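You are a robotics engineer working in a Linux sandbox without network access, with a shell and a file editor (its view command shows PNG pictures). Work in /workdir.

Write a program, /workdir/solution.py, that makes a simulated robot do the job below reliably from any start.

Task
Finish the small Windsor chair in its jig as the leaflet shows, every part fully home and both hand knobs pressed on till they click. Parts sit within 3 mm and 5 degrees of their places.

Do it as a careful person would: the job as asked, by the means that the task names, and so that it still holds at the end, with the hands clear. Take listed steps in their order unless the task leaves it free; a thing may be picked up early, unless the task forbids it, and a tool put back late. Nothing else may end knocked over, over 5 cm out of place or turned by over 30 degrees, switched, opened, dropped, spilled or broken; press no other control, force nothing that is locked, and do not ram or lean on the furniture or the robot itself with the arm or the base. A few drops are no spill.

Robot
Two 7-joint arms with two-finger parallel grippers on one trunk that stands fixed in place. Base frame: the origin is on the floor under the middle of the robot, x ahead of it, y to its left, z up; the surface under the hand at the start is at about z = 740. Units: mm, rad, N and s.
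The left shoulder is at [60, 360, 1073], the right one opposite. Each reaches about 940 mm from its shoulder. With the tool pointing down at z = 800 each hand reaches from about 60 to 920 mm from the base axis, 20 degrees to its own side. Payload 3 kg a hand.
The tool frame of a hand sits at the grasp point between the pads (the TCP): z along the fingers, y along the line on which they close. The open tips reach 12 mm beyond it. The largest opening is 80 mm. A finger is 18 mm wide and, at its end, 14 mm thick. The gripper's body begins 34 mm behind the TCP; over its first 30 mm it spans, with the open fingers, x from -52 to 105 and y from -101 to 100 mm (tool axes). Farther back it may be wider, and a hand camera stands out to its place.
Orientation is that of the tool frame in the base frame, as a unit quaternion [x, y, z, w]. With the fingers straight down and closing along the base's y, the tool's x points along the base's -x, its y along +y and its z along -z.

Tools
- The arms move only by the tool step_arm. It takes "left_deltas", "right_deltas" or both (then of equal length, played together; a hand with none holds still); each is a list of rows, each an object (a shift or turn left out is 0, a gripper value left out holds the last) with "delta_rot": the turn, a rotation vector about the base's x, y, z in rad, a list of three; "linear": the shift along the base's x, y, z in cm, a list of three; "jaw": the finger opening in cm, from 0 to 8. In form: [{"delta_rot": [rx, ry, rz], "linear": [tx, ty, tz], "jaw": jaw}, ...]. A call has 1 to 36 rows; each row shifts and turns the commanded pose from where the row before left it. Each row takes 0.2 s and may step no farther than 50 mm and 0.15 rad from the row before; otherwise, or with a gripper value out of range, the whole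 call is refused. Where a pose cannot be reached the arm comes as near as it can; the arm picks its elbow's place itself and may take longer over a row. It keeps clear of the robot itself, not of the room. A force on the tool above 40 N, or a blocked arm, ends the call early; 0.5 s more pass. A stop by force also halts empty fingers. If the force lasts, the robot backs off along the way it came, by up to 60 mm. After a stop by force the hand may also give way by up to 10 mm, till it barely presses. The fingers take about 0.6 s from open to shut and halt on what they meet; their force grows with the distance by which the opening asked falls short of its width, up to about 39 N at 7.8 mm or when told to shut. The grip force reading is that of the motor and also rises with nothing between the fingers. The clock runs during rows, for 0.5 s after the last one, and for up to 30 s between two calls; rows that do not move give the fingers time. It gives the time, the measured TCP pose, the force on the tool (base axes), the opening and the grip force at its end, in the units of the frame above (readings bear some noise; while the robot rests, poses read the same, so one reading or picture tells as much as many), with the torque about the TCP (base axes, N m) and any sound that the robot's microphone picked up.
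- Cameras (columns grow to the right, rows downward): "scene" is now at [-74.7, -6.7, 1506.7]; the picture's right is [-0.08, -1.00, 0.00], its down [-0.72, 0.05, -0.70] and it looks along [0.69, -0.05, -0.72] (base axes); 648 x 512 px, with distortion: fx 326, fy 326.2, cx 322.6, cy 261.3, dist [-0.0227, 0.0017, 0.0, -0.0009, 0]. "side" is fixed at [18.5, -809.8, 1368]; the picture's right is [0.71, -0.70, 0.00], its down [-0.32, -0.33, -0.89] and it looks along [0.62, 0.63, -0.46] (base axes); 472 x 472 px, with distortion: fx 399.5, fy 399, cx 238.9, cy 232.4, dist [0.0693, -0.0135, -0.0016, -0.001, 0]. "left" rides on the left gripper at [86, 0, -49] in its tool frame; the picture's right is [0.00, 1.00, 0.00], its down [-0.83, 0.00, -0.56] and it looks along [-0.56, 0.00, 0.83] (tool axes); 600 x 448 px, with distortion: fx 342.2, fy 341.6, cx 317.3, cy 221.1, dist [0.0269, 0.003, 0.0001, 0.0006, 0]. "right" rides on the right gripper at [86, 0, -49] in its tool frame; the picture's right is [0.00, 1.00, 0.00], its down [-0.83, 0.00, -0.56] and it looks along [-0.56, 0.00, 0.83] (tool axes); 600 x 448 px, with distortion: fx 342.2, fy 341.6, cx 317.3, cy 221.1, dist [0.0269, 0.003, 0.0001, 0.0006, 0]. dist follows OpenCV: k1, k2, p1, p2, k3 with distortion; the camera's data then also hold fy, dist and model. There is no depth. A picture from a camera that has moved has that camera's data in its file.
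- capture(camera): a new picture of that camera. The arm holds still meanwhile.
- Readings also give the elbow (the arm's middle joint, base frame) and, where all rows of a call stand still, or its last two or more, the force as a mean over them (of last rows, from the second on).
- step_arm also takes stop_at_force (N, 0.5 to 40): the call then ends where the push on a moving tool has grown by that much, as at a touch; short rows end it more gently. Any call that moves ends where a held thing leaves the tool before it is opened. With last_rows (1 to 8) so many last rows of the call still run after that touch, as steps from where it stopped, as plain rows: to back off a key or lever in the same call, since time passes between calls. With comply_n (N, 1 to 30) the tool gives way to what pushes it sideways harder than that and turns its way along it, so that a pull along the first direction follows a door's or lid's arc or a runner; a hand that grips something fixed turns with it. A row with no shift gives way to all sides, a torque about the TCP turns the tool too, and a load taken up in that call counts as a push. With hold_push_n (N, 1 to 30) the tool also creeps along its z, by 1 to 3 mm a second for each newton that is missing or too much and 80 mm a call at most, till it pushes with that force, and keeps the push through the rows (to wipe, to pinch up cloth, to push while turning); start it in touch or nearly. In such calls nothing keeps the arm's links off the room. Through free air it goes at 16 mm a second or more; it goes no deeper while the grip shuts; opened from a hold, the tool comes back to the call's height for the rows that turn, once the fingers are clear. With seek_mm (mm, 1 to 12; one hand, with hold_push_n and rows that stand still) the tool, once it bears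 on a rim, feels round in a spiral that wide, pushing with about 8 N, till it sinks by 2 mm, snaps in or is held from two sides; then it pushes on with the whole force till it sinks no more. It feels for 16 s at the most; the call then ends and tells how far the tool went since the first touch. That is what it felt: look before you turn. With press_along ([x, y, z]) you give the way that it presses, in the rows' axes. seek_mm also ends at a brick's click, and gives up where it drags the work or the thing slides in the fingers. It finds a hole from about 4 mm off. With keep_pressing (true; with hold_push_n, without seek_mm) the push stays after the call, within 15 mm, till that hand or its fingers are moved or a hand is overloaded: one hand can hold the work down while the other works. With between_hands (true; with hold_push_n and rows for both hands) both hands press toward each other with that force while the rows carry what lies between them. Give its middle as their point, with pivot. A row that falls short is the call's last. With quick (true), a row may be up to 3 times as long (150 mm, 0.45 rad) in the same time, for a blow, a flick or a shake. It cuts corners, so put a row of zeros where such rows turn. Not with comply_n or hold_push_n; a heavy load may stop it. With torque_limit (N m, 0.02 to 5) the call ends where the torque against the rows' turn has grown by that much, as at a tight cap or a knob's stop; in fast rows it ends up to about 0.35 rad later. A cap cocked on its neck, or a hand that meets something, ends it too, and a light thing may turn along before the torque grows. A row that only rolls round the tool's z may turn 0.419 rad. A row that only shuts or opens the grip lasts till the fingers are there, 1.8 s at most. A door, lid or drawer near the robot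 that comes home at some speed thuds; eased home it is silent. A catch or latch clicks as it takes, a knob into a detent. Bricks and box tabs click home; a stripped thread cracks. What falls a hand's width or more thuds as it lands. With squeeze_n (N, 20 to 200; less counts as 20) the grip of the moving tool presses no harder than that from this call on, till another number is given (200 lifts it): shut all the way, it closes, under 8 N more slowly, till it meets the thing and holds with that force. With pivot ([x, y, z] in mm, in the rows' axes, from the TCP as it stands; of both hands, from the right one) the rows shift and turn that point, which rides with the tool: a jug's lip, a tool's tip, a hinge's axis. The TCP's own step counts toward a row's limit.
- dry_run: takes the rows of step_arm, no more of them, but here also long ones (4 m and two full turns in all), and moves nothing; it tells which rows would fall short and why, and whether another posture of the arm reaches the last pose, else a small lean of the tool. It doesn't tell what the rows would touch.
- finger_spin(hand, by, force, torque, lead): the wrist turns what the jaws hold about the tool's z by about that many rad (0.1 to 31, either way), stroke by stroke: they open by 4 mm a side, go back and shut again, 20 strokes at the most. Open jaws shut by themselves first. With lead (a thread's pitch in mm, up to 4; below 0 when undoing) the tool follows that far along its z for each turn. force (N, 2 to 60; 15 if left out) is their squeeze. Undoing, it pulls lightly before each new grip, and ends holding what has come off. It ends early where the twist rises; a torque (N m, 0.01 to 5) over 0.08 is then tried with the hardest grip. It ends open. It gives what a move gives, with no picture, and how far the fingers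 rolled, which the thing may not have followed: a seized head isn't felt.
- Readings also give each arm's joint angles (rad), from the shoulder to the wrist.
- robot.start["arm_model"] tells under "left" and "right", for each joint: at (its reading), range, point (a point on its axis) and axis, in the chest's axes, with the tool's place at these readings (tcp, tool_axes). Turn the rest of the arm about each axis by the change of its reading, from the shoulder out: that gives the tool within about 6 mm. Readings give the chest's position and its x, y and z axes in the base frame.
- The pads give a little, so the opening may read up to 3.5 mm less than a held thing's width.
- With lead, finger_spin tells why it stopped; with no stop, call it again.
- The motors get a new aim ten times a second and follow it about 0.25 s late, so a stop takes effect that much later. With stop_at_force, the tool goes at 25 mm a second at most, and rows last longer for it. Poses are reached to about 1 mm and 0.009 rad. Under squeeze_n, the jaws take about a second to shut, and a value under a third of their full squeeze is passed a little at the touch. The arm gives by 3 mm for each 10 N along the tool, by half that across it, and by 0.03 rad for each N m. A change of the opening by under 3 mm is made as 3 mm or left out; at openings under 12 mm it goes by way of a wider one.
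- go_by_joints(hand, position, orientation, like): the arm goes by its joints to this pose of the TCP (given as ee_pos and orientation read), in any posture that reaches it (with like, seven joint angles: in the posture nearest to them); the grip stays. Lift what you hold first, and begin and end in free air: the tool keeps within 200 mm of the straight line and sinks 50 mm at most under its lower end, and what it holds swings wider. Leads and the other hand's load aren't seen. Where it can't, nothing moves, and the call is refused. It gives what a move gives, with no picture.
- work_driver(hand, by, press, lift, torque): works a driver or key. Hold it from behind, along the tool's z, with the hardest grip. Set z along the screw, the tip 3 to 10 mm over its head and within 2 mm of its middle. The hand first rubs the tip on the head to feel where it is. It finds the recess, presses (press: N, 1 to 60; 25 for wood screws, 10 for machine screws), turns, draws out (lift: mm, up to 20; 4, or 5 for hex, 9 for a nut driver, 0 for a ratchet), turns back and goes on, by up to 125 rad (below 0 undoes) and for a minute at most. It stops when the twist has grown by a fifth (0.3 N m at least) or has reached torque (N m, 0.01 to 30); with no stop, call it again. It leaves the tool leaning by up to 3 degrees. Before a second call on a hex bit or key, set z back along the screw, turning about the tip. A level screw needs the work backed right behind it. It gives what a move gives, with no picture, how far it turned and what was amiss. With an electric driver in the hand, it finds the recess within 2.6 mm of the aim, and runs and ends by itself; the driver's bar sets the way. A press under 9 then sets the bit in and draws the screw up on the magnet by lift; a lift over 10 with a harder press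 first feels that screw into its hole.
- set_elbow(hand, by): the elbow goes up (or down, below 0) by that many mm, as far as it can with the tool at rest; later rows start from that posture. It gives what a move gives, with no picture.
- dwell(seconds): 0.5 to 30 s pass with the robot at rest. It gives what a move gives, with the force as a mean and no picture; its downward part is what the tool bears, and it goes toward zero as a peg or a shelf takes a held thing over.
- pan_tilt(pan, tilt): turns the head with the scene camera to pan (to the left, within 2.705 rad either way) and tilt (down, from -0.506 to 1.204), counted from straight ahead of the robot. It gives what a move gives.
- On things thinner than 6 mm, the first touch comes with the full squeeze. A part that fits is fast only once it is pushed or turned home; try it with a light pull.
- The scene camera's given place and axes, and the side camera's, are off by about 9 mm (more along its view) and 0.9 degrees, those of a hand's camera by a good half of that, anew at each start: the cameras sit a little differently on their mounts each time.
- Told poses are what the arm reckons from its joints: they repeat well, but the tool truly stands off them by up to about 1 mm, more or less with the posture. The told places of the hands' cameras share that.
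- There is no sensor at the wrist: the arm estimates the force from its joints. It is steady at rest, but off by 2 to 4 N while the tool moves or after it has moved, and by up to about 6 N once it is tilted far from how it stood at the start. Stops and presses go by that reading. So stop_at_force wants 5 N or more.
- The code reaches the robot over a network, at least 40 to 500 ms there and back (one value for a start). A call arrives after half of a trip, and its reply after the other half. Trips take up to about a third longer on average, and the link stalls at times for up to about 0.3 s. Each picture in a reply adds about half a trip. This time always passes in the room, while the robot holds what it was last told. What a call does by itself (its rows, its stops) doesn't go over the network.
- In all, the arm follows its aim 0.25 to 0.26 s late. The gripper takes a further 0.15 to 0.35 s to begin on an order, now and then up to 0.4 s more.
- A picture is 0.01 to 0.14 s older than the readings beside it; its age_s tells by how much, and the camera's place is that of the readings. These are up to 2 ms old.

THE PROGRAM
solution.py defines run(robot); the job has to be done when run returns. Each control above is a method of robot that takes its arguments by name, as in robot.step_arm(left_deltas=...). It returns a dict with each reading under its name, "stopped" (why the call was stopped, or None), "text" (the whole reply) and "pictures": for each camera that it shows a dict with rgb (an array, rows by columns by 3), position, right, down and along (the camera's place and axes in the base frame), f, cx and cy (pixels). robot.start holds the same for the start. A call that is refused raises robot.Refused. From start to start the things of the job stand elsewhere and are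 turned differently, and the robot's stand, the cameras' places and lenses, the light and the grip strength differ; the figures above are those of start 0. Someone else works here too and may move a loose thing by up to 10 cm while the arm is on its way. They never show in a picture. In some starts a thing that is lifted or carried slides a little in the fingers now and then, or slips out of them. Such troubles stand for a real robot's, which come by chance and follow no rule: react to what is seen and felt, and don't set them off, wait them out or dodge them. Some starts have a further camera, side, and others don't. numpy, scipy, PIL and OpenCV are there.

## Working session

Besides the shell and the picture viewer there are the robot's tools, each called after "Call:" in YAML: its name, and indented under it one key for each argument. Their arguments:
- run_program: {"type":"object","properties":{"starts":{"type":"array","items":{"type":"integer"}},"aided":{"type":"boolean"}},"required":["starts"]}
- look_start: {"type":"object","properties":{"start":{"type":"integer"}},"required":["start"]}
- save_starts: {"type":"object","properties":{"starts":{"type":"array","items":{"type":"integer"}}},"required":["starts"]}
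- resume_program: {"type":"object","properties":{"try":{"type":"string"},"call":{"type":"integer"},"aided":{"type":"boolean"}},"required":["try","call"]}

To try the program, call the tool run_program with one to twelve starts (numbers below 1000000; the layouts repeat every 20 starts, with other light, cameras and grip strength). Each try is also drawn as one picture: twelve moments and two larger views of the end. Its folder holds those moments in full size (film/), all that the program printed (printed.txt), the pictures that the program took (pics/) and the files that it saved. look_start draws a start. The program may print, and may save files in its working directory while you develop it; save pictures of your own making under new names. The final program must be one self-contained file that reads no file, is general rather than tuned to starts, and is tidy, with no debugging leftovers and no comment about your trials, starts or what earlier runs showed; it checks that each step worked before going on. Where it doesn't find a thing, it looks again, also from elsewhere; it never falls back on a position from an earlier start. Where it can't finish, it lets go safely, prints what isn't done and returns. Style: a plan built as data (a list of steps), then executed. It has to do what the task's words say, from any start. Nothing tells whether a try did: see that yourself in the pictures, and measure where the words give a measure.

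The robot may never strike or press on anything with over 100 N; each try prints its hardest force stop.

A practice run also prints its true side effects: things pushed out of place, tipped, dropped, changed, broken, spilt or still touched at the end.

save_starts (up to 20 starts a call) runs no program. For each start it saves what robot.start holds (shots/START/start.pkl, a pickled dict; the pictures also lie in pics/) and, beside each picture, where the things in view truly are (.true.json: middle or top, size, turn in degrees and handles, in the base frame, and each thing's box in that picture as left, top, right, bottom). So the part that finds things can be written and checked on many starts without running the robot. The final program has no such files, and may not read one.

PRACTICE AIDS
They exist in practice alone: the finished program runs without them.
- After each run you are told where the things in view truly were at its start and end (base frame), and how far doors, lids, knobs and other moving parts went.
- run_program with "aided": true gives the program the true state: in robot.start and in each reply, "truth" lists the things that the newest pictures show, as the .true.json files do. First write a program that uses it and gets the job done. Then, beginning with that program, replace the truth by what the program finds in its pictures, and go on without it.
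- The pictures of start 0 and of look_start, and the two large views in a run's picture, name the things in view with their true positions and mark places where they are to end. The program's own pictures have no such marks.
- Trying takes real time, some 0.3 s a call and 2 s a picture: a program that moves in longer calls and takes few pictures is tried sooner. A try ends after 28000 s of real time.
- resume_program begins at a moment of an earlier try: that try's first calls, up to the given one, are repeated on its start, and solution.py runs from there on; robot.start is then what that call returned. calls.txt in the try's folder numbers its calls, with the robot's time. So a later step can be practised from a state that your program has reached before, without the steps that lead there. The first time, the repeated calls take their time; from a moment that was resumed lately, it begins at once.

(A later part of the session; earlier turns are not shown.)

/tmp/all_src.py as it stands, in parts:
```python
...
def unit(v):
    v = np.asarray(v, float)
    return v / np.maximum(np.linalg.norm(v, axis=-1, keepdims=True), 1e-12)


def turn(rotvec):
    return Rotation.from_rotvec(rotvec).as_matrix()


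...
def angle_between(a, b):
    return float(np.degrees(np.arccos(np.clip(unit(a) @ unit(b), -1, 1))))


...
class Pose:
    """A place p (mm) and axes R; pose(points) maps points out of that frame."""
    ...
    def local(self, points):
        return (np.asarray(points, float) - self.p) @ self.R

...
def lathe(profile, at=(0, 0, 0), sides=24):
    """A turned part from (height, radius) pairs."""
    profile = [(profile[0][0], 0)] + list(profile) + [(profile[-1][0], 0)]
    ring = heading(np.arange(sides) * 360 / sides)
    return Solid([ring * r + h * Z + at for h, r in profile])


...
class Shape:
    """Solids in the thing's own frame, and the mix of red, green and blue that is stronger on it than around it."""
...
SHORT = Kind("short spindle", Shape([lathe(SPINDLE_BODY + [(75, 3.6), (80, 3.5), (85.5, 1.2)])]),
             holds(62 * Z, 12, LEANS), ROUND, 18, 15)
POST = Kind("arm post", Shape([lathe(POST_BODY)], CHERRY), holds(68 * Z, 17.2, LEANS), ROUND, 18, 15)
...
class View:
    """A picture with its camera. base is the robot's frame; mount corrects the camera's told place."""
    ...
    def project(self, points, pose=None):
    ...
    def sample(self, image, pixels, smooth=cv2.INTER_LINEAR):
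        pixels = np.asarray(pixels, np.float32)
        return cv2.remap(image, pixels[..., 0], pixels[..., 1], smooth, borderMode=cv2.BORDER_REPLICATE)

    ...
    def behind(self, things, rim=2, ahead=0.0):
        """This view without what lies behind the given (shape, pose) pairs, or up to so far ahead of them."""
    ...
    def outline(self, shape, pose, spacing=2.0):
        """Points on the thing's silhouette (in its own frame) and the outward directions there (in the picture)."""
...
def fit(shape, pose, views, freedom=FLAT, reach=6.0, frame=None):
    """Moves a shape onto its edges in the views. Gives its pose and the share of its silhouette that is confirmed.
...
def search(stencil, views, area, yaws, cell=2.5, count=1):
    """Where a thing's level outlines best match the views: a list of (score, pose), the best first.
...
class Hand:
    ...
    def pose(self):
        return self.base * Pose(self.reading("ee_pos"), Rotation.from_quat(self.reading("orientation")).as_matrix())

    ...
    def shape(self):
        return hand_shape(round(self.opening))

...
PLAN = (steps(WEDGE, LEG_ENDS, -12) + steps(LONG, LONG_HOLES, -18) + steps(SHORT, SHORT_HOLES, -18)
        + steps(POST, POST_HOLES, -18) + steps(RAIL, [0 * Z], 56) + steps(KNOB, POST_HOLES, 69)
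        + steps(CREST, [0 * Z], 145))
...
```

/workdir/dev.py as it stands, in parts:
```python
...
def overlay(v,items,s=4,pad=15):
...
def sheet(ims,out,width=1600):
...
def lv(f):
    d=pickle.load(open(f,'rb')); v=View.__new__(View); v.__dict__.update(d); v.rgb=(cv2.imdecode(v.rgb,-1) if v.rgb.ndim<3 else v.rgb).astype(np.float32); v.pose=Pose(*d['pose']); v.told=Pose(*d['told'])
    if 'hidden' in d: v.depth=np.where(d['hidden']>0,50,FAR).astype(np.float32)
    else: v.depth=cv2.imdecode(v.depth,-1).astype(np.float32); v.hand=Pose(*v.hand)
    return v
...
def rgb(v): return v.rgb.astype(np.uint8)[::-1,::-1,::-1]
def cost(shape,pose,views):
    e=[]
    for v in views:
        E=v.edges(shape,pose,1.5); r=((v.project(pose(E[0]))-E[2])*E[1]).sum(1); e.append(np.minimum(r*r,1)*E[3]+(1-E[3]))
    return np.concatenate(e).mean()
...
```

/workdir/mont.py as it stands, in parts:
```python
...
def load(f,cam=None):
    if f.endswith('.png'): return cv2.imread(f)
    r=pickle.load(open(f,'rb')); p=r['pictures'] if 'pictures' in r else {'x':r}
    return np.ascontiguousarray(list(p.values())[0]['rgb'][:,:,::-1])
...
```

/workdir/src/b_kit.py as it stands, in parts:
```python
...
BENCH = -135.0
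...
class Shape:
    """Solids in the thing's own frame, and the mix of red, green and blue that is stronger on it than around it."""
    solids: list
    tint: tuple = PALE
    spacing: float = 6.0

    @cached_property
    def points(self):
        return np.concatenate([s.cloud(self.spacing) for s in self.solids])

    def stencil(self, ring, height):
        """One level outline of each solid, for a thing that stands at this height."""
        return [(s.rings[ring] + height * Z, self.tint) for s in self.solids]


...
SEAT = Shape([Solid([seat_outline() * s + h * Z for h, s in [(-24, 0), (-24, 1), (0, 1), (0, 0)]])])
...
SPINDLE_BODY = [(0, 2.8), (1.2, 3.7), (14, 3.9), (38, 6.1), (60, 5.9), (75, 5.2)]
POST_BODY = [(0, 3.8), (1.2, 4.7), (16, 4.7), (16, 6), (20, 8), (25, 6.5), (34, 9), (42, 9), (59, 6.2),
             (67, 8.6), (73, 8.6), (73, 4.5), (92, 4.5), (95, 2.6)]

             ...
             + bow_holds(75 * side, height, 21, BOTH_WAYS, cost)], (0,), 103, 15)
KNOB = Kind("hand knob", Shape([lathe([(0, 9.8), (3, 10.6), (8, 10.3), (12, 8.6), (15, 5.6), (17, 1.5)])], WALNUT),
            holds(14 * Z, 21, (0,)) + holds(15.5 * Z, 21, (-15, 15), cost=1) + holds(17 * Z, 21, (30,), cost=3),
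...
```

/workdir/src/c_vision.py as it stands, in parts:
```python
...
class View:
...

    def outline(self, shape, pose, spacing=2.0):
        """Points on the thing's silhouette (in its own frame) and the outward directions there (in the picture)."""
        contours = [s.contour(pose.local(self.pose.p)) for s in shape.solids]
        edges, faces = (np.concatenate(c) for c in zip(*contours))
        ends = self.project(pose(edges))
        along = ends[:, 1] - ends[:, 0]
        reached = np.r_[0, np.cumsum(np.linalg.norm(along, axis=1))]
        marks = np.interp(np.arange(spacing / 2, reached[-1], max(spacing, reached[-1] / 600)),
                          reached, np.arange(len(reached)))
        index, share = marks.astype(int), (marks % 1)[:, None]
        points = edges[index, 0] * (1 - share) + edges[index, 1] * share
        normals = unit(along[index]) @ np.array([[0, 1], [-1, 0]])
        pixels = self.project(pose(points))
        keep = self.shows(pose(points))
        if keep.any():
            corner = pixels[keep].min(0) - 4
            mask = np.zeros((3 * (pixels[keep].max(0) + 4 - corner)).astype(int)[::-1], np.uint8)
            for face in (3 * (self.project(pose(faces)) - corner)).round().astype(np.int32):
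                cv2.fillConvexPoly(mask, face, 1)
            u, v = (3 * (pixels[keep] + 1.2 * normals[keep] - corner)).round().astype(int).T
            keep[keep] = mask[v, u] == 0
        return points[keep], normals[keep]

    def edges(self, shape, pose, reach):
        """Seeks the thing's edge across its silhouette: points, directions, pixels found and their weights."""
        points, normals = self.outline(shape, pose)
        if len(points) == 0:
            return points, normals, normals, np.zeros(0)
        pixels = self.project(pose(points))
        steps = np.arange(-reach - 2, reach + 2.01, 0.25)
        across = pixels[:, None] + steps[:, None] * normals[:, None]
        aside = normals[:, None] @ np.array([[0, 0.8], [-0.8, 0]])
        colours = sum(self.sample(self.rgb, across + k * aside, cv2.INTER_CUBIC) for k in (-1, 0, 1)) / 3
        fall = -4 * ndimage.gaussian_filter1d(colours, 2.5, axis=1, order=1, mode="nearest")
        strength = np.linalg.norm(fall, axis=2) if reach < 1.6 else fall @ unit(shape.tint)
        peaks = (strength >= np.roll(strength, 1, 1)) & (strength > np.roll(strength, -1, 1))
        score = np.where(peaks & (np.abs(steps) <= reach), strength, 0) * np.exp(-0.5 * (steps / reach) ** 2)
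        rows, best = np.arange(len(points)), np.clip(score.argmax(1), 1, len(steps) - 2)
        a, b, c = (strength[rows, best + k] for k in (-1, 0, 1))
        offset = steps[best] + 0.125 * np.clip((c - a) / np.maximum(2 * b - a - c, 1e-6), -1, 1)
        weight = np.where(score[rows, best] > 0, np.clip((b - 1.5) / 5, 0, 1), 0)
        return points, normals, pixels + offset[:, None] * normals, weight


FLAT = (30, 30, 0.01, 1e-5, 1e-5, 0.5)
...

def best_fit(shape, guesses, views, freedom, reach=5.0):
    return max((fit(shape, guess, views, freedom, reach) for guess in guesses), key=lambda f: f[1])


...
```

Call:
resume_program:
  try: "017_start101"
  call: 288

```text
start 101: the program ran to its end; ended at 519 s after 16 calls; force stops 0; side effects: none; picture: runs/018_start101/film.png
truly, at the start (base frame, mm): long spindle middle [665.0, 350.0, 835.0], turned -89.0 degrees; long spindle middle [666.0, 305.0, 835.0], turned -89.0 degrees; long spindle middle [666.0, 260.0, 835.0], turned -89.0 degrees; long spindle middle [667.0, 215.0, 835.0], turned -89.0 degrees; long spindle middle [667.0, 170.0, 835.0], turned -89.0 degrees; short spindle middle [610.0, 327.0, 789.0], turned -89.0 degrees; short spindle middle [611.0, 282.0, 789.0], turned -89.0 degrees; short spindle middle [612.0, 237.0, 789.0], turned -89.0 degrees; short spindle middle [612.0, 192.0, 789.0], turned -89.0 degrees; arm post middle [556.0, 304.0, 793.0], turned -89.0 degrees; arm post middle [557.0, 214.0, 793.0], turned -89.0 degrees; bent arm rail middle [585.0, -377.0, 752.0], turned 79.0 degrees; curved crest rail middle [390.0, -434.0, 755.0], turned 19.0 degrees; walnut hand knob middle [384.0, -295.0, 748.0], turned 27.0 degrees; walnut hand knob middle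 [361.0, 37.0, 748.0], turned -110.0 degrees; small windsor chair middle [531.0, -50.0, 808.0], turned -90.0 degrees
truly, at the end (base frame, mm): long spindle middle [594.0, 7.0, 946.0], turned -116.0 degrees; long spindle middle [609.0, -19.0, 946.0], turned -161.0 degrees; long spindle middle [615.0, -49.0, 946.0], turned -178.0 degrees; long spindle middle [610.0, -79.0, 946.0], turned 155.0 degrees; long spindle middle [595.0, -106.0, 946.0], turned -76.0 degrees; short spindle middle [567.0, -128.0, 900.0], turned 30.0 degrees; short spindle middle [566.0, 29.0, 900.0], turned 0.0 degrees; short spindle middle [612.0, 237.0, 789.0], turned -89.0 degrees; short spindle middle [612.0, 192.0, 789.0], turned -89.0 degrees; arm post middle [556.0, 304.0, 793.0], turned -89.0 degrees; arm post middle [557.0, 214.0, 793.0], turned -89.0 degrees; bent arm rail middle [585.0, -377.0, 752.0], turned 79.0 degrees; curved crest rail middle [390.0, -434.0, 755.0], turned 19.0 degrees; walnut hand knob middle [384.0, -295.0, 748.0], turned 27.0 degrees; walnut hand knob middle [361.0, 37.0, 748.0], turned -110.0 degrees; short oak rung middle [458.0, -542.0, 818.0], turned -90.0 degrees
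start left 496.6 [55.22 79.81 94.96] [ 2.24 -1.24 -1.63  2.27 -1.91  0.79  0.94] [ 312.2  544.1 1170.1]
start right 496.6 [-28.32 -68.78 160.62] [ 1.33 -0.44 -0.89  2.68 -0.02  0.26 -0.63] [ 102.  -460.2 1381.2]
{'stopped': None, 'text': 'left hand would fall short: row 7, 8, 9 (row 7: the arm would meet the other arm; short by 31.0 mm and 0.0 rad; no clear posture reaches the last pose from here)', 'left hand would fall short': 'row 7, 8, 9 (row 7: the arm would meet the other arm; short by 31.0 mm and 0.0 rad; no clear posture reaches the last pose from here)', 'pictures': {}}
{'stopped': None, 'text': 'every row is in reach', 'every row is in reach': '', 'pictures': {}}
{'stopped': None, 'text': 'left hand would fall short: row 1 (row 1: joint 1 at its end (1 is at the shoulder); short by 195.0 mm and 0.0 rad; no clear posture reaches the last pose from here)', 'left hand would fall short': 'row 1 (row 1: joint 1 at its end (1 is at the shoulder); short by 195.0 mm and 0.0 rad; no clear posture reaches the last pose from here)', 'pictures': {}}
['t: 501.5', 'left hand out of reach, approached as far as the arm can: row 1'] None
elbow left 501.5 [ 55.02  79.6  175.16] [ 2.29 -0.17 -1.76  2.39 -0.34  0.02  0.11] [ 167.2  359.9 1380.9]
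['t: 503.0', 'right hand out of reach, approached as far as the arm can: row 1'] None
elbow right 503.0 [-28.52 -68.78 160.62] [ 0.98 -0.33 -0.47  2.66  0.52  0.3  -1.01] [  72.9 -406.  1396. ]
pred [ 389.02  109.23 1162.88] [ 0.65  0.2   0.    2.39 -0.34  0.02  0.12]
['t: 508.4'] None
joints left 508.4 [ 55.82  79.9  174.66] [-0.17  0.04  0.81  2.38  0.53  0.04 -0.57] [ 138.3  313.2 1387.1]
elbow left 509.4 [ 55.72  79.9  174.76] [-0.17  0.04  0.81  2.38  0.53  0.04 -0.57] [ 138.3  313.2 1387.1]
pred [ 340.34 -198.45 1190.56] [ 0.52  0.2   0.    2.66  0.52  0.3  -1.01]
['t: 511.1'] None
joints right 511.1 [-28.92 -69.28 160.32] [ 0.44 -0.28  0.09  2.62  0.85  0.4  -1.25] [  47.9 -357.9 1399. ]
elbow right 512.1 [-28.82 -69.28 160.62] [ 0.44 -0.28  0.08  2.62  0.85  0.4  -1.25] [  47.9 -357.9 1399. ]
```

```bash
cd /workdir && cat > t.py <<'E'
from dev import *
M=pickle.load(open(glob.glob('shots/*/start.pkl')[0],'rb'))['arm_model']
def chain(m,q):
    T=Pose(); out=[]
    for p,a,d in zip(m['point'],m['axis'],np.array(q)-m['at']):
        out.append((T(p),T.R@a)); Rr=turn(np.array(a)*d); T=T*Pose(p-Rr@p,Rr)
    return out,T(m['tcp'])
ims=[]
for n in range(4):
    pic,r=pickle.load(open(f'runs/018_start101/s{n}.pkl','rb')); v=View(pic); im=cv2.resize(v.rgb.astype(np.uint8)[:,:,::-1],None,fx=1.2,fy=1.2)
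    for side in M:
        J,t=chain(M[side],r[side+'_joint angles']); c=np.array(r['chest position'])
        print(side,t+c-r[side+'_ee_pos'],J[3][0]+c-r[side+'_elbow'],J[5][1])
        w=J[5][0]+c; a=J[5][1]; e=J[3][0]+c; f=unit(J[4][1]); f=f*np.sign(f@(w-e))
        S=[(w,60,(0,0,255)),(w+75*a,55,(0,255,0)),(w-75*a,10,(255,0,0)),(w-130*f+70*a,50,(0,255,0)),(w-260*f+15*a,65,(0,255,255)),(w-384*f,65,(0,255,255)),(e+30*J[3][1],75,(255,0,255)),(J[6][0]+c,50,(255,255,0))]
        for p,rad,col in S:
            d=v.pose.local(p)[2]
            if d>50: cv2.circle(im,tuple((1.2*v.project(p)).astype(int).tolist()),int(1.2*rad*v.focal[0]/d),col,1)
    ims.append(im)
sheet(ims,'v/a.png',1600)
E
python3 t.py
```

```text
left [-0.06 -0.16  0.01] [-0.28 -0.35 -0.15] [0.85 0.07 0.51]
right [-0.16 -0.36 -0.74] [-0.39 -0.21 -0.37] [-0.46  0.83  0.32]
left [ 0.01  0.08 -0.05] [ 0.38  0.02 -0.59] [0.7  0.71 0.06]
right [-0.11  0.49  0.27] [ 0.28 -0.4  -0.15] [-0.11  0.88  0.47]
left [ 0.07  0.83 -0.24] [-0.43 -0.64 -0.62] [ 0.21  0.91 -0.36]
right [ 0.51 -0.46 -0.13] [0.42 0.06 0.23] [0.12 0.84 0.53]
left [-0.11  0.25  0.48] [ 0.24 -0.37  0.24] [-0.41  0.91 -0.01]
right [ 0.16  0.19 -0.17] [0.01 0.11 0.22] [ 0.27  0.96 -0.  ]
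```

View /workdir/v/a.png

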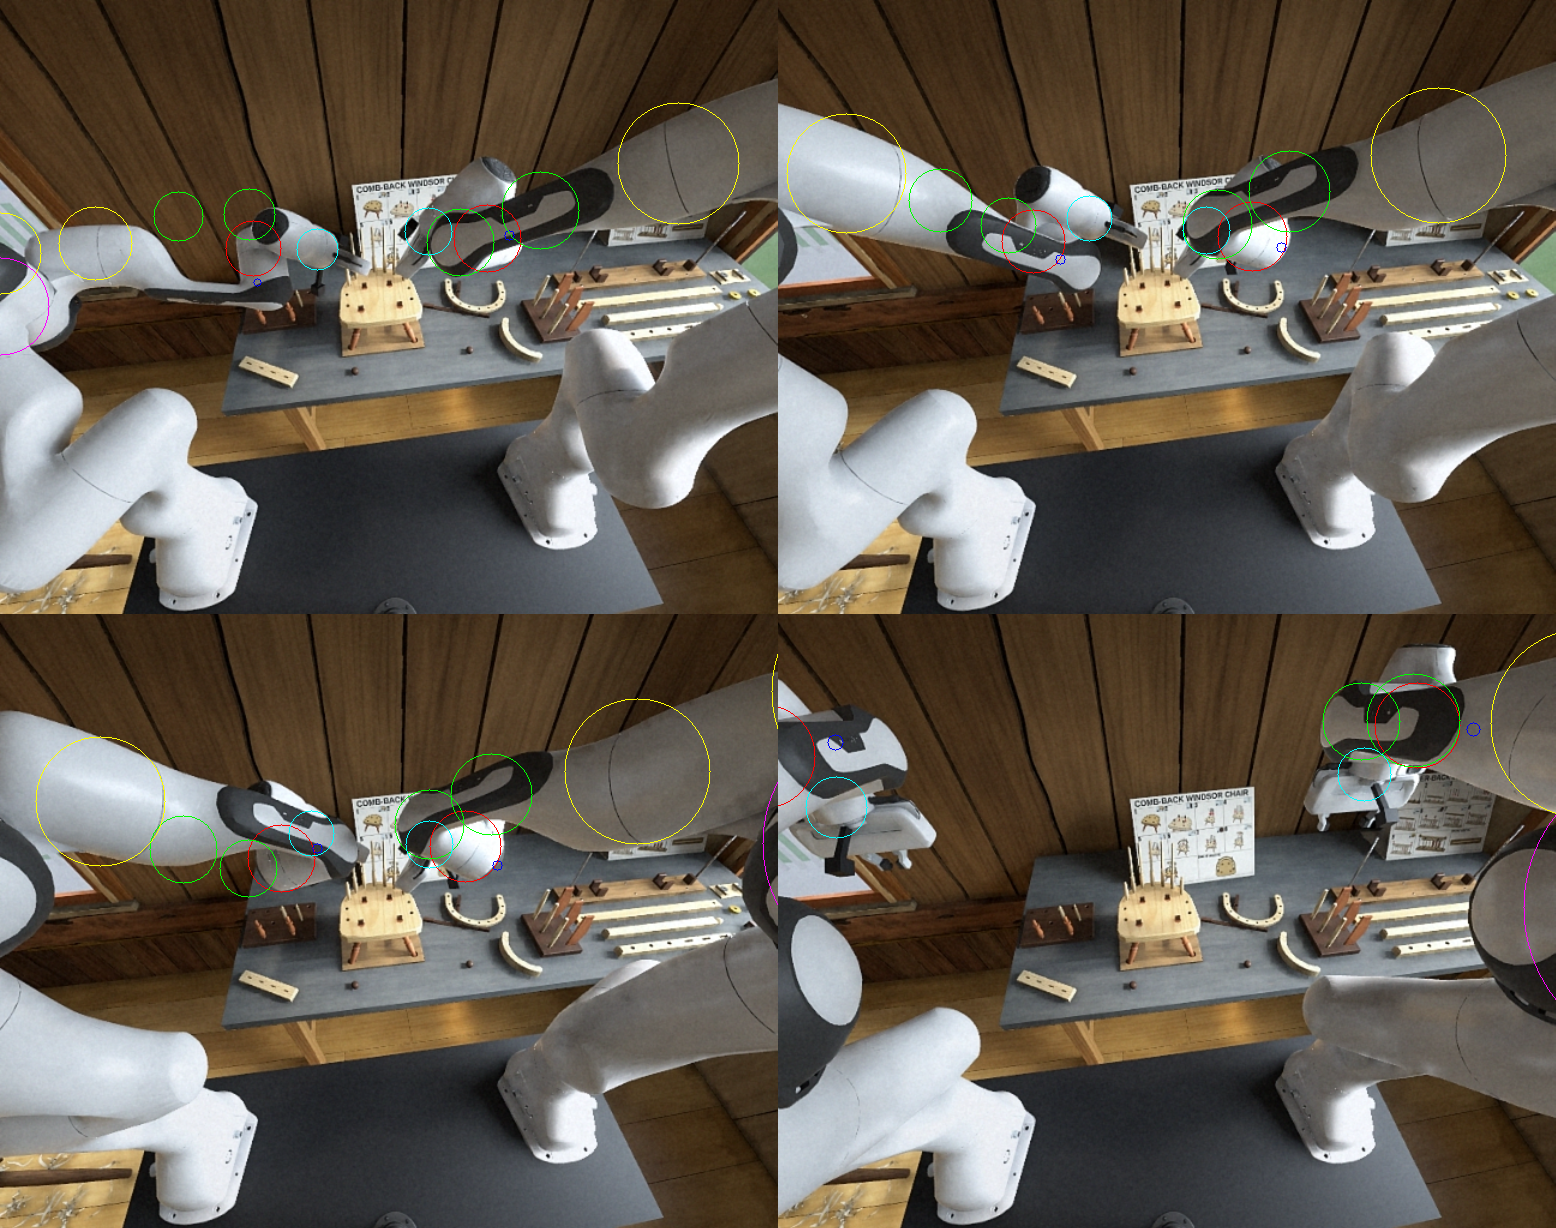

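```bash
cd /workdir && cat >> dev.py <<'E'
import re
def events(run,pat):
    """(dir, step name, call, line) of log lines"""
    for f in sorted(glob.glob(f'runs/{run}/log.txt')):
        name=None
        for l in open(f):
            m=re.search(r'== (\D+ \d of \d)',l)
            if m: name=m.group(1)
            if re.search(pat,l) and l[0]=='[': yield os.path.dirname(f),name,int(l[1:].split()[0]),l
HOMES={s.name:s for s in PLAN}
def upright(v,at,w,z0,z1,res=0.1):
    d=unit((at-v.pose.p)*(1,1,0)); r=np.cross(d,Z)
    P=at+np.arange(-w,w,res)[None,:,None]*r+np.arange(z1,z0,-res)[:,None,None]*Z
    return v.sample(v.rgb,v.project(P),cv2.INTER_CUBIC).clip(0,255).astype(np.uint8)[:,:,::-1].copy()
E
cat > t.py <<'E'
from dev import *
ims=[]
for d,name,n,l in events('017_*',r'\] set'):
    if 'knob' not in name: continue
    s=HOMES[name]
    for k in (n,):
        v=lv(f'{d}/p{k:03d}.pkl'); e=v.pose.p-s.home.p; el=np.degrees(np.arctan2(e[2],np.hypot(*e[:2])))
        im=upright(v,s.home.p,18,-20,25,0.125)
        for h in range(-15,25,5): cv2.line(im,(0,int((25-h)*8)),(12 if h else 40,int((25-h)*8)),(0,255,0))
        cv2.putText(im,'%d el%d d%d'%(k,el,np.linalg.norm(e)),(40,12),0,.45,(0,0,255)); ims.append(im)
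sheet(ims,'v/a.png',1500)
E
python3 t.py
```

```text
(no output)
```

View /workdir/v/a.png

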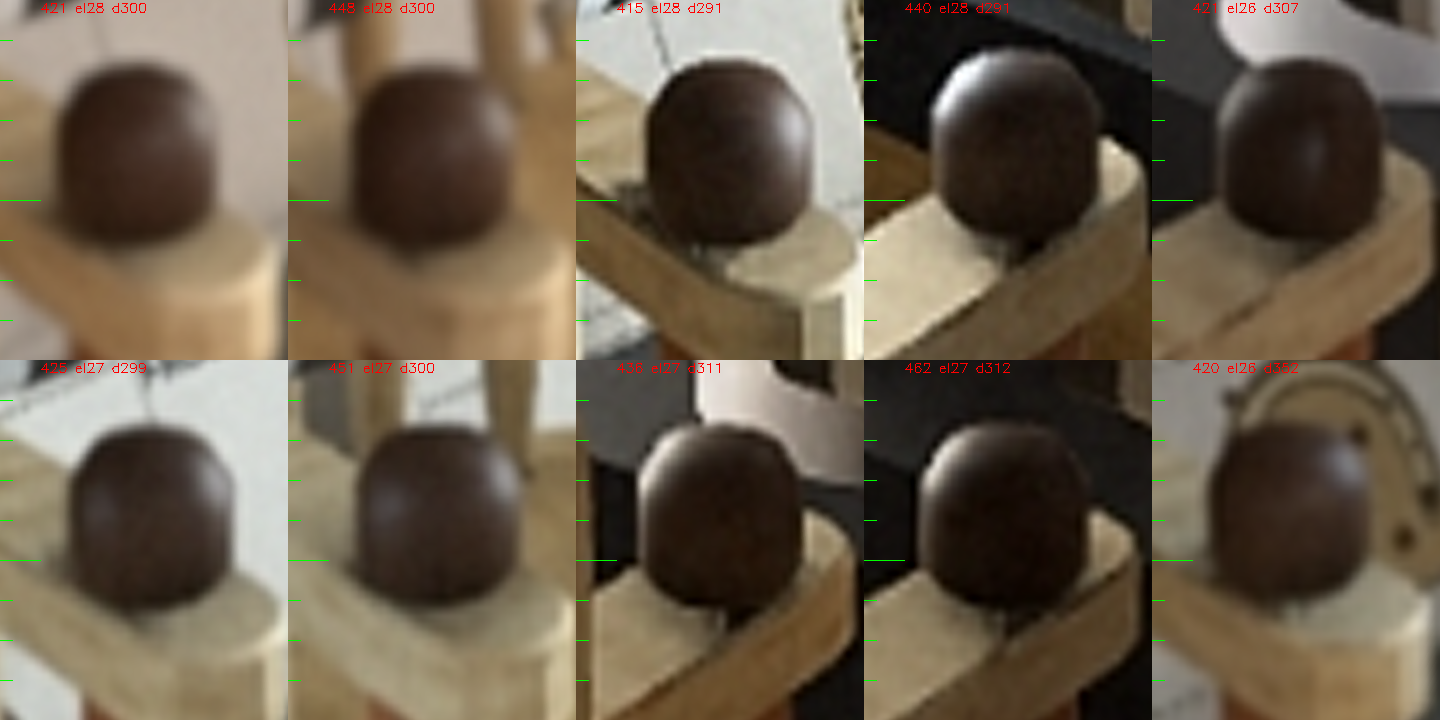

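```bash
cd /workdir && cat > t.py <<'E'
from dev import *
ims=[]
for d,name,n,l in events('017_*',r'\] in hand'):
    if 'short spindle 1' not in name or any(i[0]==d for i in ims): continue
    s=HOMES[name]
    v=lv(f'{d}/p{n:03d}.pkl'); h=lv(f'{d}/p{n-1:03d}.pkl'); at=h.hand.p*(1,1,0)
    im=upright(v,at,22,5,115,0.25); cv2.line(im,(88,0),(88,440),(0,255,0))
    z=int((115-h.hand.p[2])*4); cv2.line(im,(0,z),(176,z),(0,255,0)); cv2.line(im,(0,z+248),(176,z+248),(0,255,0))
    e=v.pose.p-at; cv2.putText(im,'%s t%d a%d'%(d[-3:],angle_between(h.hand.R[:,2],-Z),angle_between(e*(1,1,0),h.hand.R[:,1])),(2,12),0,.45,(0,0,255)); ims.append((d,im))
sheet([i[1] for i in ims],'v/a.png',1800)
E
python3 t.py
```

```text
(no output)
```

View /workdir/v/a.png

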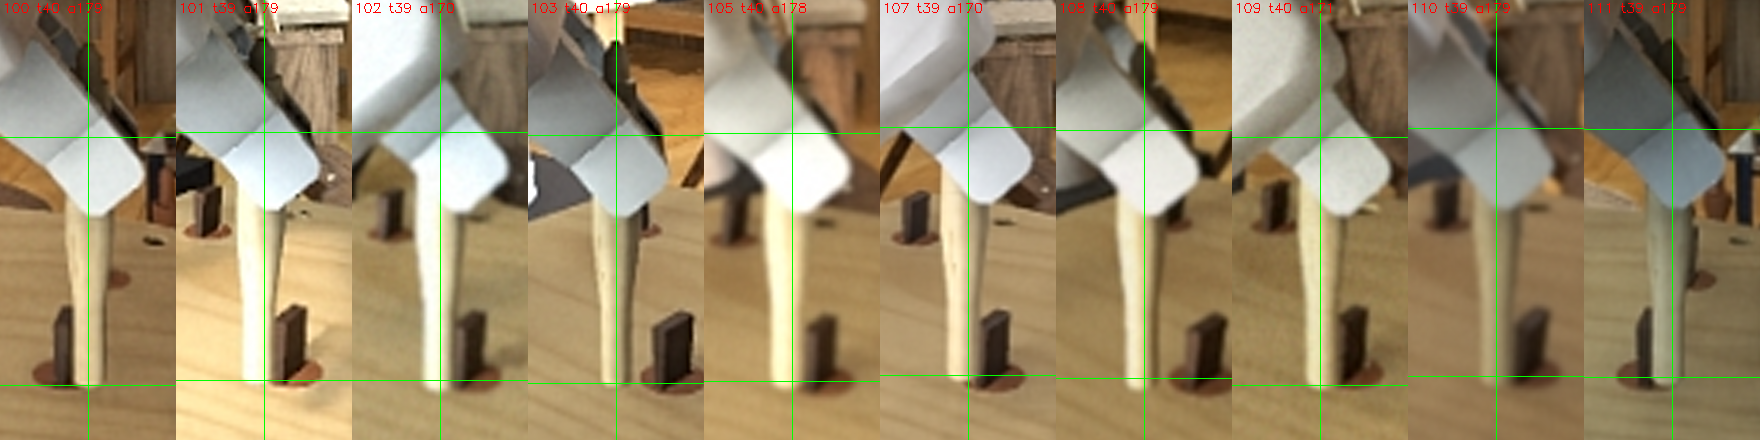

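```bash
cd /workdir && cat > t.py <<'E'
from dev import *
ims=[]
def add(v,kind,at,H,res=0.125):
    sh=Shape(kind.shape.solids,kind.shape.tint)
    p,s=fit(sh,Pose(at),[v],(1.5,1.5,.01,1e-5,1e-5,1e-5),4)
    im=upright(v,p.p,14,-8,H,res)
    for h in range(0,H,5): cv2.line(im,(0,int((H-h)/res)),(10 if h%10 else 22,int((H-h)/res)),(0,255,0))
    d=unit((p.p-v.pose.p)*(1,1,0)); r=np.cross(d,Z)
    P,_=v.outline(sh,p,3); W=p(P); t=((p.p-v.pose.p)@d)/((W-v.pose.p)@d); Q=v.pose.p+(W-v.pose.p)*t[:,None]-p.p
    for q in Q: cv2.circle(im,(int((q@r+14)/res),int((H-q[2])/res)),1,(255,0,0),-1)
    e=v.pose.p-at-H/2*Z; cv2.putText(im,'el%d d%d'%(np.degrees(np.arctan2(e[2],np.hypot(*e[:2]))),np.linalg.norm(e)),(40,12),0,.45,(0,0,255)); ims.append(im)
for kind,key in ((POST,'post'),(SHORT,'short')):
    c=[]
    for d,name,n,l in events('017_*',r'\] set'):
        if key in name:
            for k in (n-1,n):
                v=lv(f'{d}/p{k:03d}.pkl'); e=v.pose.p-HOMES[name].home.p-60*Z; c.append((np.arctan2(e[2],np.hypot(*e[:2])),np.linalg.norm(e),f'{d}/p{k:03d}.pkl',HOMES[name].home.p))
    c.sort(key=lambda c:c[0]+c[1]/400)
    for x in c[:4]: add(lv(x[2]),kind,x[3],102)
sheet(ims,'v/a.png',1800)
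E
python3 t.py
```

```text
(no output)
```

View /workdir/v/a.png

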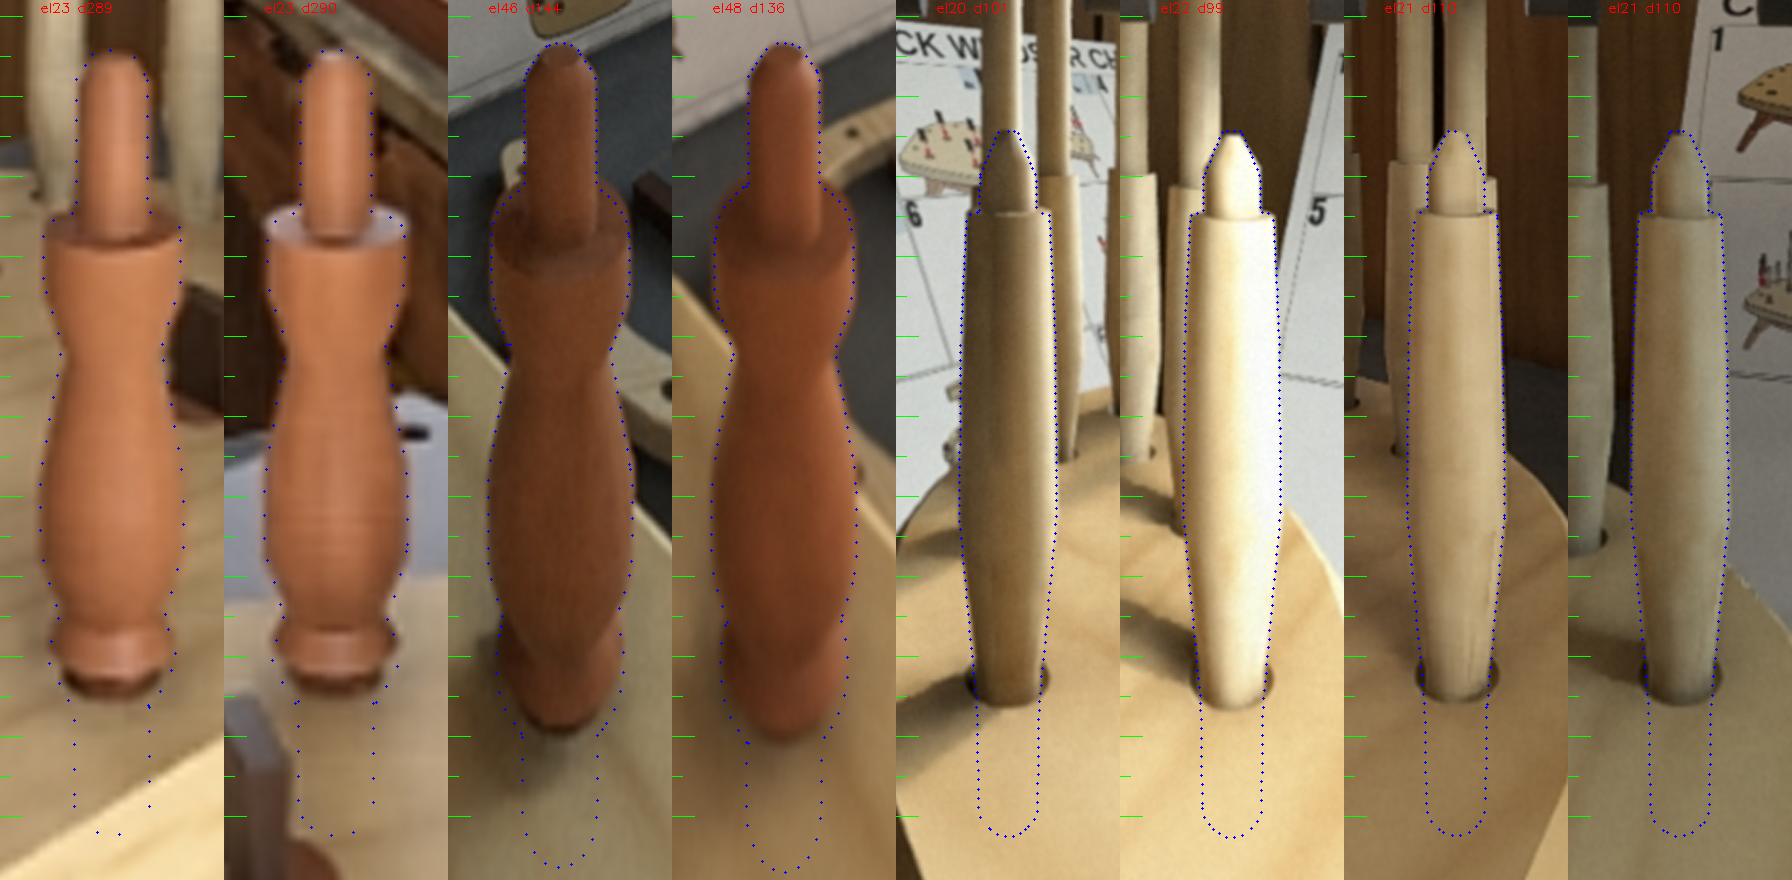

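```bash
cd /workdir && cp -r src src_017 && python3 - <<'E'
import re
p='src/c_vision.py'; s=open(p).read()
s=s.replace('''    def outline(self, shape, pose, spacing=2.0):''','''    def less(self, backdrop):
        """What has changed since an earlier picture from the same place."""
        gain = np.median((self.rgb + 1) / (backdrop.rgb + 1), axis=(0, 1))
        view = copy.copy(self)
        view.rgb = 50 * np.tanh(np.abs(self.rgb - gain * backdrop.rgb) / 40)
        return view

    def outline(self, shape, pose, spacing=2.0):''')
s=s.replace("if reach < 1.6 else fall @","if reach < 1.6 or shape.tint is None else fall @")
s=s.replace('''def best_fit(shape, guesses, views, freedom, reach=5.0):
    return max((fit(shape, guess, views, freedom, reach) for guess in guesses), key=lambda f: f[1])
''','''def likeliest(shape, guesses, views):
    """Of (penalty, pose) guesses that differ little from the first, the pose whose silhouette lies best on edges."""
    penalties, poses = zip(*guesses)
    scores = -len(views) * np.array(penalties)
    for view in views:
        points, normals = view.outline(shape, poses[0])
        if len(points) > 5:
            blur = max(0.8, 0.6 * view.focal[0] / np.linalg.norm(poses[0](points) - view.pose.p, axis=1).mean())
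            pixels = view.project(np.array([pose(points) for pose in poses]))
            fall = sum(normals[:, k, None] * view.sample(ndimage.gaussian_filter(view.rgb, (blur, blur, 0), order), pixels)
                       for k, order in enumerate([(0, 1, 0), (1, 0, 0)]))
            strength = blur * np.linalg.norm(fall, axis=2)
            scores += (strength / (strength + 5)).sum(1) / max(len(points), 30)
    return poses[scores.argmax()]
''')
open(p,'w').write(s)
p='src/b_kit.py'; s=open(p).read()
s=s.replace('''    def stencil(self, ring, height):''','''    @cached_property
    def plain(self):
        """The same shape, to be seen against any background."""
        return Shape(self.solids, None, self.spacing)

    def stencil(self, ring, height):''')
open(p,'w').write(s)
E
cat > t.py <<'E'
from dev import *
def multi(make,p0,sets,step,rounds=3):
    p=np.array(p0,float); poses=[s[0] for s in sets]
    for it in range(rounds):
        sh=make(*p); poses=[fit(sh,po,s[1],s[2],3)[0] for po,s in zip(poses,sets)]
        for k in range(len(p)):
            c=[]
            for d in (-1,0,1):
                q=p.copy(); q[k]+=d*step[k]/(1+it//2); sh=make(*q); c.append((np.mean([cost(sh,po,s[1]) for po,s in zip(poses,sets)]),abs(d),q))
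            cc,_,p=min(c,key=lambda c:c[:2])
        print(round(cc,3),p)
    return p,poses
sets=[]
for d,name,n,l in events('017_*',r'inspect hand knob'):
    at=np.array(re.search(r'\[\s*([-\d. ]+)\] yaw',l).group(1).split(),float)
    vs=[lv(f'{d}/{t}.pkl') for t in re.findall(r"'(p\d+)'",l)]
    sets.append((Pose(at),vs,FLAT))
for d,name,n,l in events('017_*',r'\] set'):
    if 'knob' in name: sets.append((Pose(HOMES[name].home.p-Z),[lv(f'{d}/p{k:03d}.pkl') for k in (n-1,n)],(2,2,1,1e-5,1e-5,1e-5)))
for d,name,n,l in events('017_*',r'before grip 0.[5-9]'):
    if 'knob' in name: v=lv(f'{d}/p{n:03d}.pkl'); sets.append((Pose((*v.hand.p[:2],BENCH)),[v],FLAT)) if v.hand.R[2,2]<-.99 else 0
print(len(sets))
mk=lambda a,b,c,d,e,f,H:Shape([lathe([(0,a),(2.5,b),(6,c),(10,d),(13,e),(H,f)])],None)
p,poses=multi(mk,[9,10,10.3,10,8,4.5,16],sets,[.5]*7,6)
print([round(po.p[2],1) for po in poses if po.p[2]>0])
sheet([overlay(v,[(mk(*p),po)],4,8) for s,po in list(zip(sets,poses))[8:] for v in s[1][:1]],'v/a.png',1700)
E
time python3 t.py
```

```text
32
0.475 [ 9.  10.  10.3 10.5  8.   5.  16. ]
0.42 [ 9.  10.  10.3 10.5  8.5  5.  16. ]
0.402 [ 9.   10.25 10.3  10.5   8.75  5.25 16.  ]
0.364 [ 9.25 10.25 10.3  10.5   9.    5.   16.  ]
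0.279 [ 9.42 10.25 10.3  10.5   9.17  4.83 16.  ]
0.259 [ 9.42 10.25 10.3  10.5   9.17  4.83 16.  ]
[np.float64(69.1), np.float64(68.9), np.float64(69.1), np.float64(69.0), np.float64(68.9), np.float64(68.6), np.float64(68.7), np.float64(68.5), np.float64(68.3), np.float64(68.7)]
real	0m14.834s
user	0m14.706s
sys	0m0.209s
```

View /workdir/v/a.png

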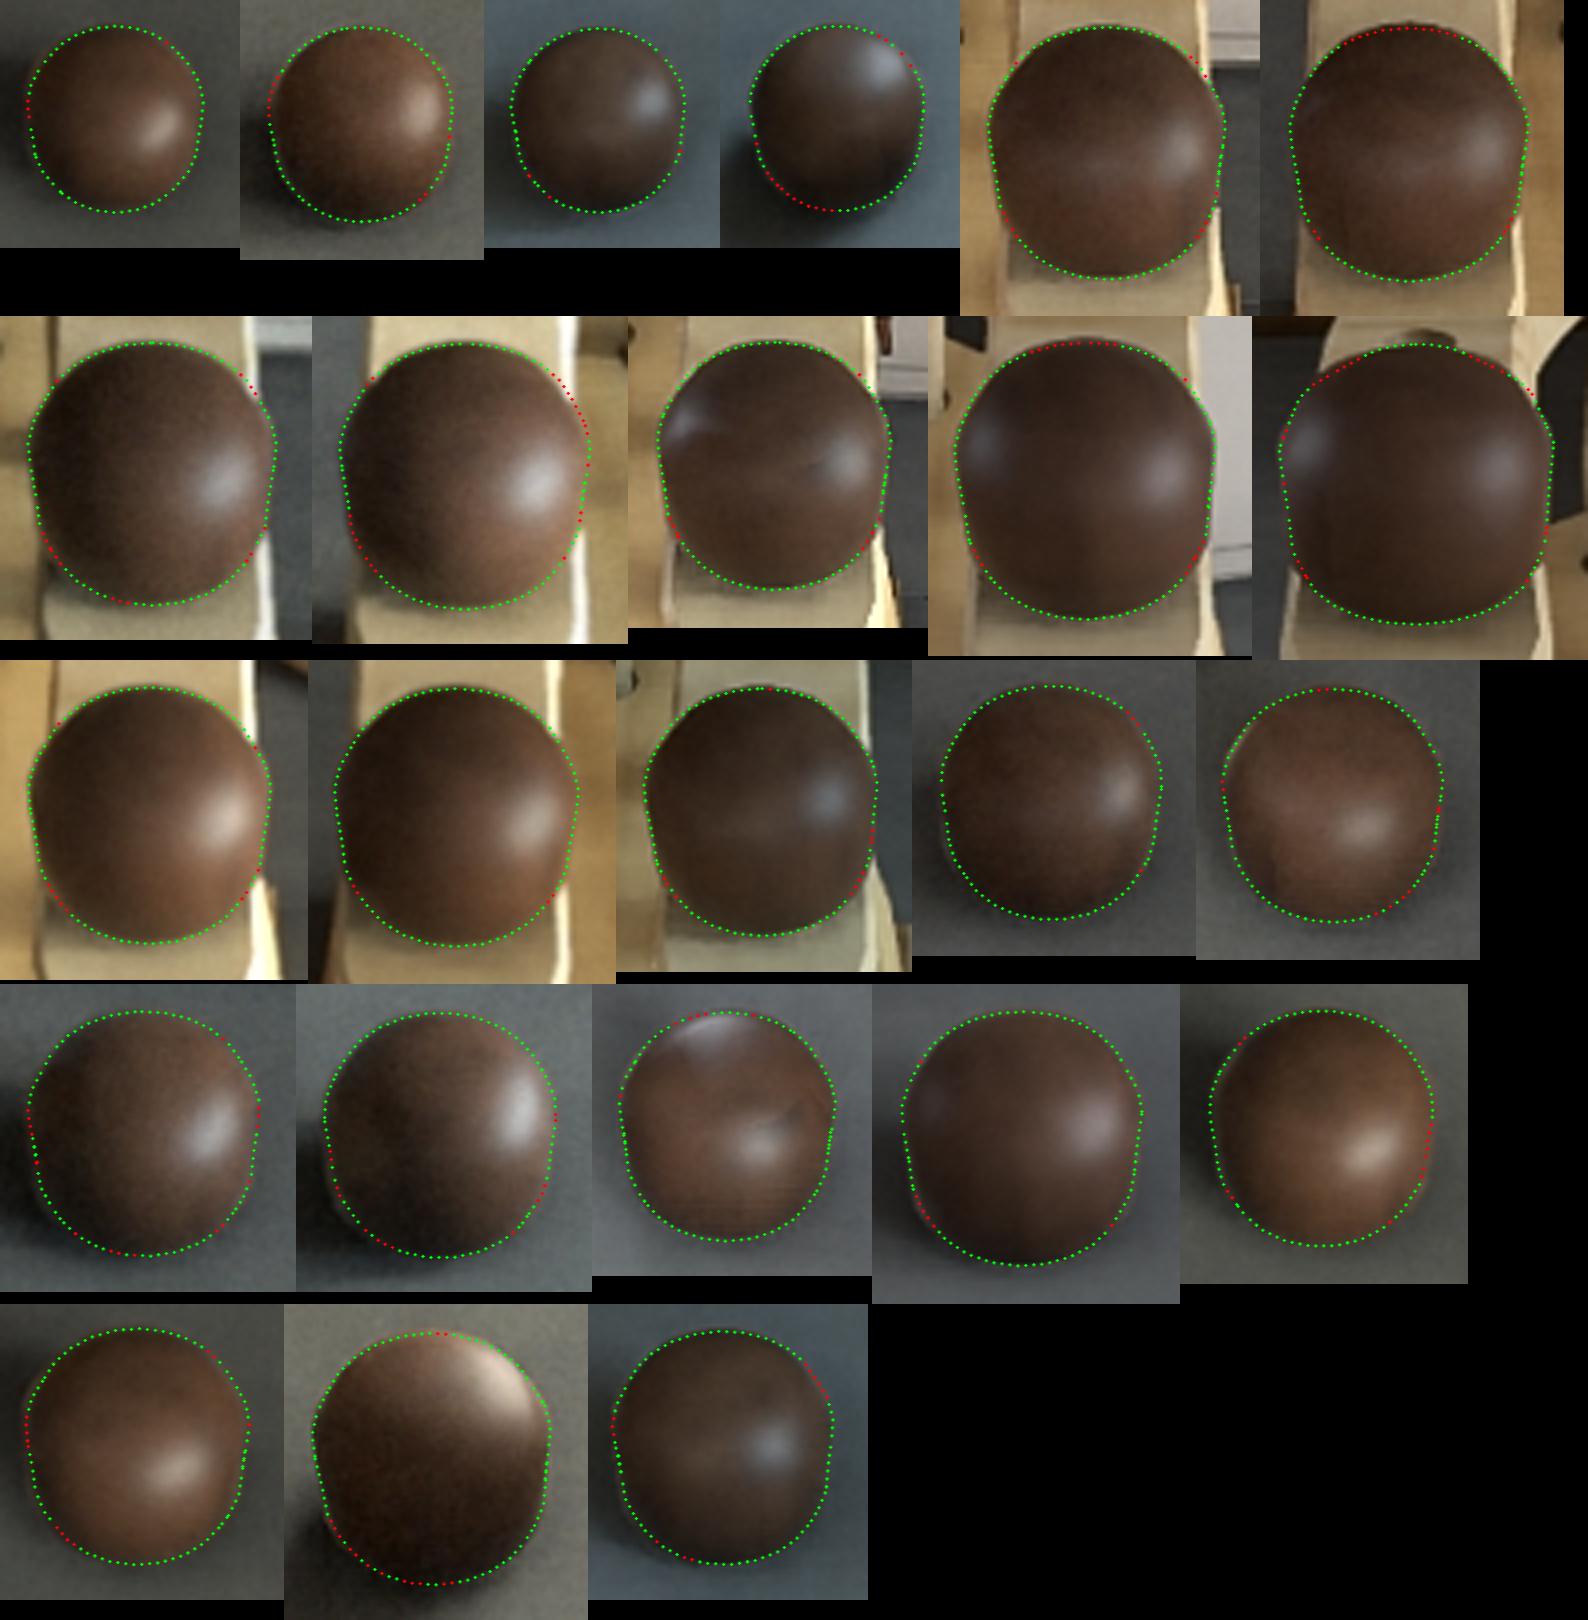

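```bash
cd /workdir && python3 - <<'E'
p='src/b_kit.py'; s=open(p).read()
s=s.replace('''POST_BODY = [(0, 3.8), (1.2, 4.7), (16, 4.7), (16, 6), (20, 8), (25, 6.5), (34, 9), (42, 9), (59, 6.2),
             (67, 8.6), (73, 8.6), (73, 4.5), (92, 4.5), (95, 2.6)]''','''POST_BODY = [(0, 3.8), (1.2, 4.7), (18, 4.7), (18, 6), (22, 7.7), (25, 6.7), (34, 8.9), (42, 8.9), (59, 6.2),
             (66, 8.6), (74, 8.7), (74, 4.4), (92, 4.4), (95, 2.6)]''')
s=s.replace("[(0, 9.8), (3, 10.6), (8, 10.3), (12, 8.6), (15, 5.6), (17, 1.5)]","[(0, 9.4), (2, 10.4), (10, 10.5), (13, 9.1), (16, 4.8)]")
open(p,'w').write(s)
E
cat > t.py <<'E'
from dev import *
def multi(make,p0,sets,step,rounds=3):
    p=np.array(p0,float); poses=[s[0] for s in sets]
    for it in range(rounds):
        sh=make(*p); poses=[fit(sh,po,s[1],s[2],3)[0] for po,s in zip(poses,sets)]
        for k in range(len(p)):
            c=[]
            for d in (-1,0,1):
                q=p.copy(); q[k]+=d*step[k]/(1+it//2); sh=make(*q); c.append((np.mean([cost(sh,po,s[1]) for po,s in zip(poses,sets)]),abs(d),q))
            cc,_,p=min(c,key=lambda c:c[:2])
        print(round(cc,3),p)
    return p,poses
def getsets(key):
  sets=[]
  for d,name,n,l in events('017_*',r'\] (set|in hand)'):
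    if key in name:
        at=np.array(re.search(r'\[\s*([-\d. ]+)\] yaw',l).group(1).split(),float); vs=[lv(f'{d}/p{k:03d}.pkl') for k in (n-1,n)]
        vs=[v.behind([(SEAT,Pose())]+([(vs[0].shape,vs[0].hand)] if 0 else [])) for v in vs]
        for v in vs: sets.append((Pose(at),[v],(2,2,1,.01,.01,1e-5)))
  return sets
sets=getsets('post')[::2]+getsets('post')[1::6]; print(len(sets))
mk=lambda r0,h1,h2,r2,h3,r3,h4,r4,h5,r5,h6,r6,h7,r7,r8:Shape([lathe([(0,r0-.9),(1.2,r0),(h1,r0),(h1,6),(h2,r2),(h3,r3),(h4,r4),(h5,r5),(h6,r6),(h7,r7),(74,r7),(74,r8),(92,r8),(95,2.6)])],None)
p,poses=multi(mk,[4.7,18,22,7.7,25,6.7,34,8.9,42,8.9,59,6.2,66,8.7,4.4],sets,[.2,1,1,.2,1,.2,1,.2,1,.2,1,.2,1,.2,.2],4)
sets=getsets('short')[::6]; print(len(sets))
mk=lambda r0,h1,r1,h2,r2,h3,r3,r4,h5,H:Shape([lathe([(0,r0-.9),(1.2,r0),(h1,r1),(h2,r2),(h3,r3),(74,r4),(74,3.6),(h5,3.5),(H,1.2)])],None)
p,poses=multi(mk,[3.7,14,3.9,38,6.1,60,5.9,5.2,80,85.5],sets,[.2,2,.2,2,.2,3,.2,.2,1,.5],4)
E
time python3 t.py
```

```text
43
0.295 [ 4.7 19.  22.   7.9 26.   6.5 33.   8.9 43.   9.1 59.   6.  66.   8.7  4.4]
0.234 [ 4.9 19.  22.   7.9 27.   6.5 33.   8.9 43.   9.1 59.   6.  66.   8.7  4.4]
0.197 [ 4.9 19.5 22.5  7.9 26.5  6.4 33.   9.  42.5  9.1 59.   6.  66.   8.7  4.4]
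0.178 [ 4.9 20.  22.5  7.9 26.5  6.4 33.   9.  42.5  9.1 59.   6.  66.   8.7  4.4]
25
0.318 [ 3.9 16.   3.9 38.   6.1 57.   5.9  5.2 80.  85.5]
0.232 [ 4.1 18.   3.9 38.   6.1 54.   5.9  5.2 80.  85.5]
0.2 [ 4.  18.   3.9 38.   6.1 52.5  5.9  5.2 80.  85.5]
0.191 [ 4.  18.   3.9 38.   6.1 52.5  5.9  5.2 80.  85.5]
real	0m33.763s
user	0m33.213s
sys	0m0.558s
```

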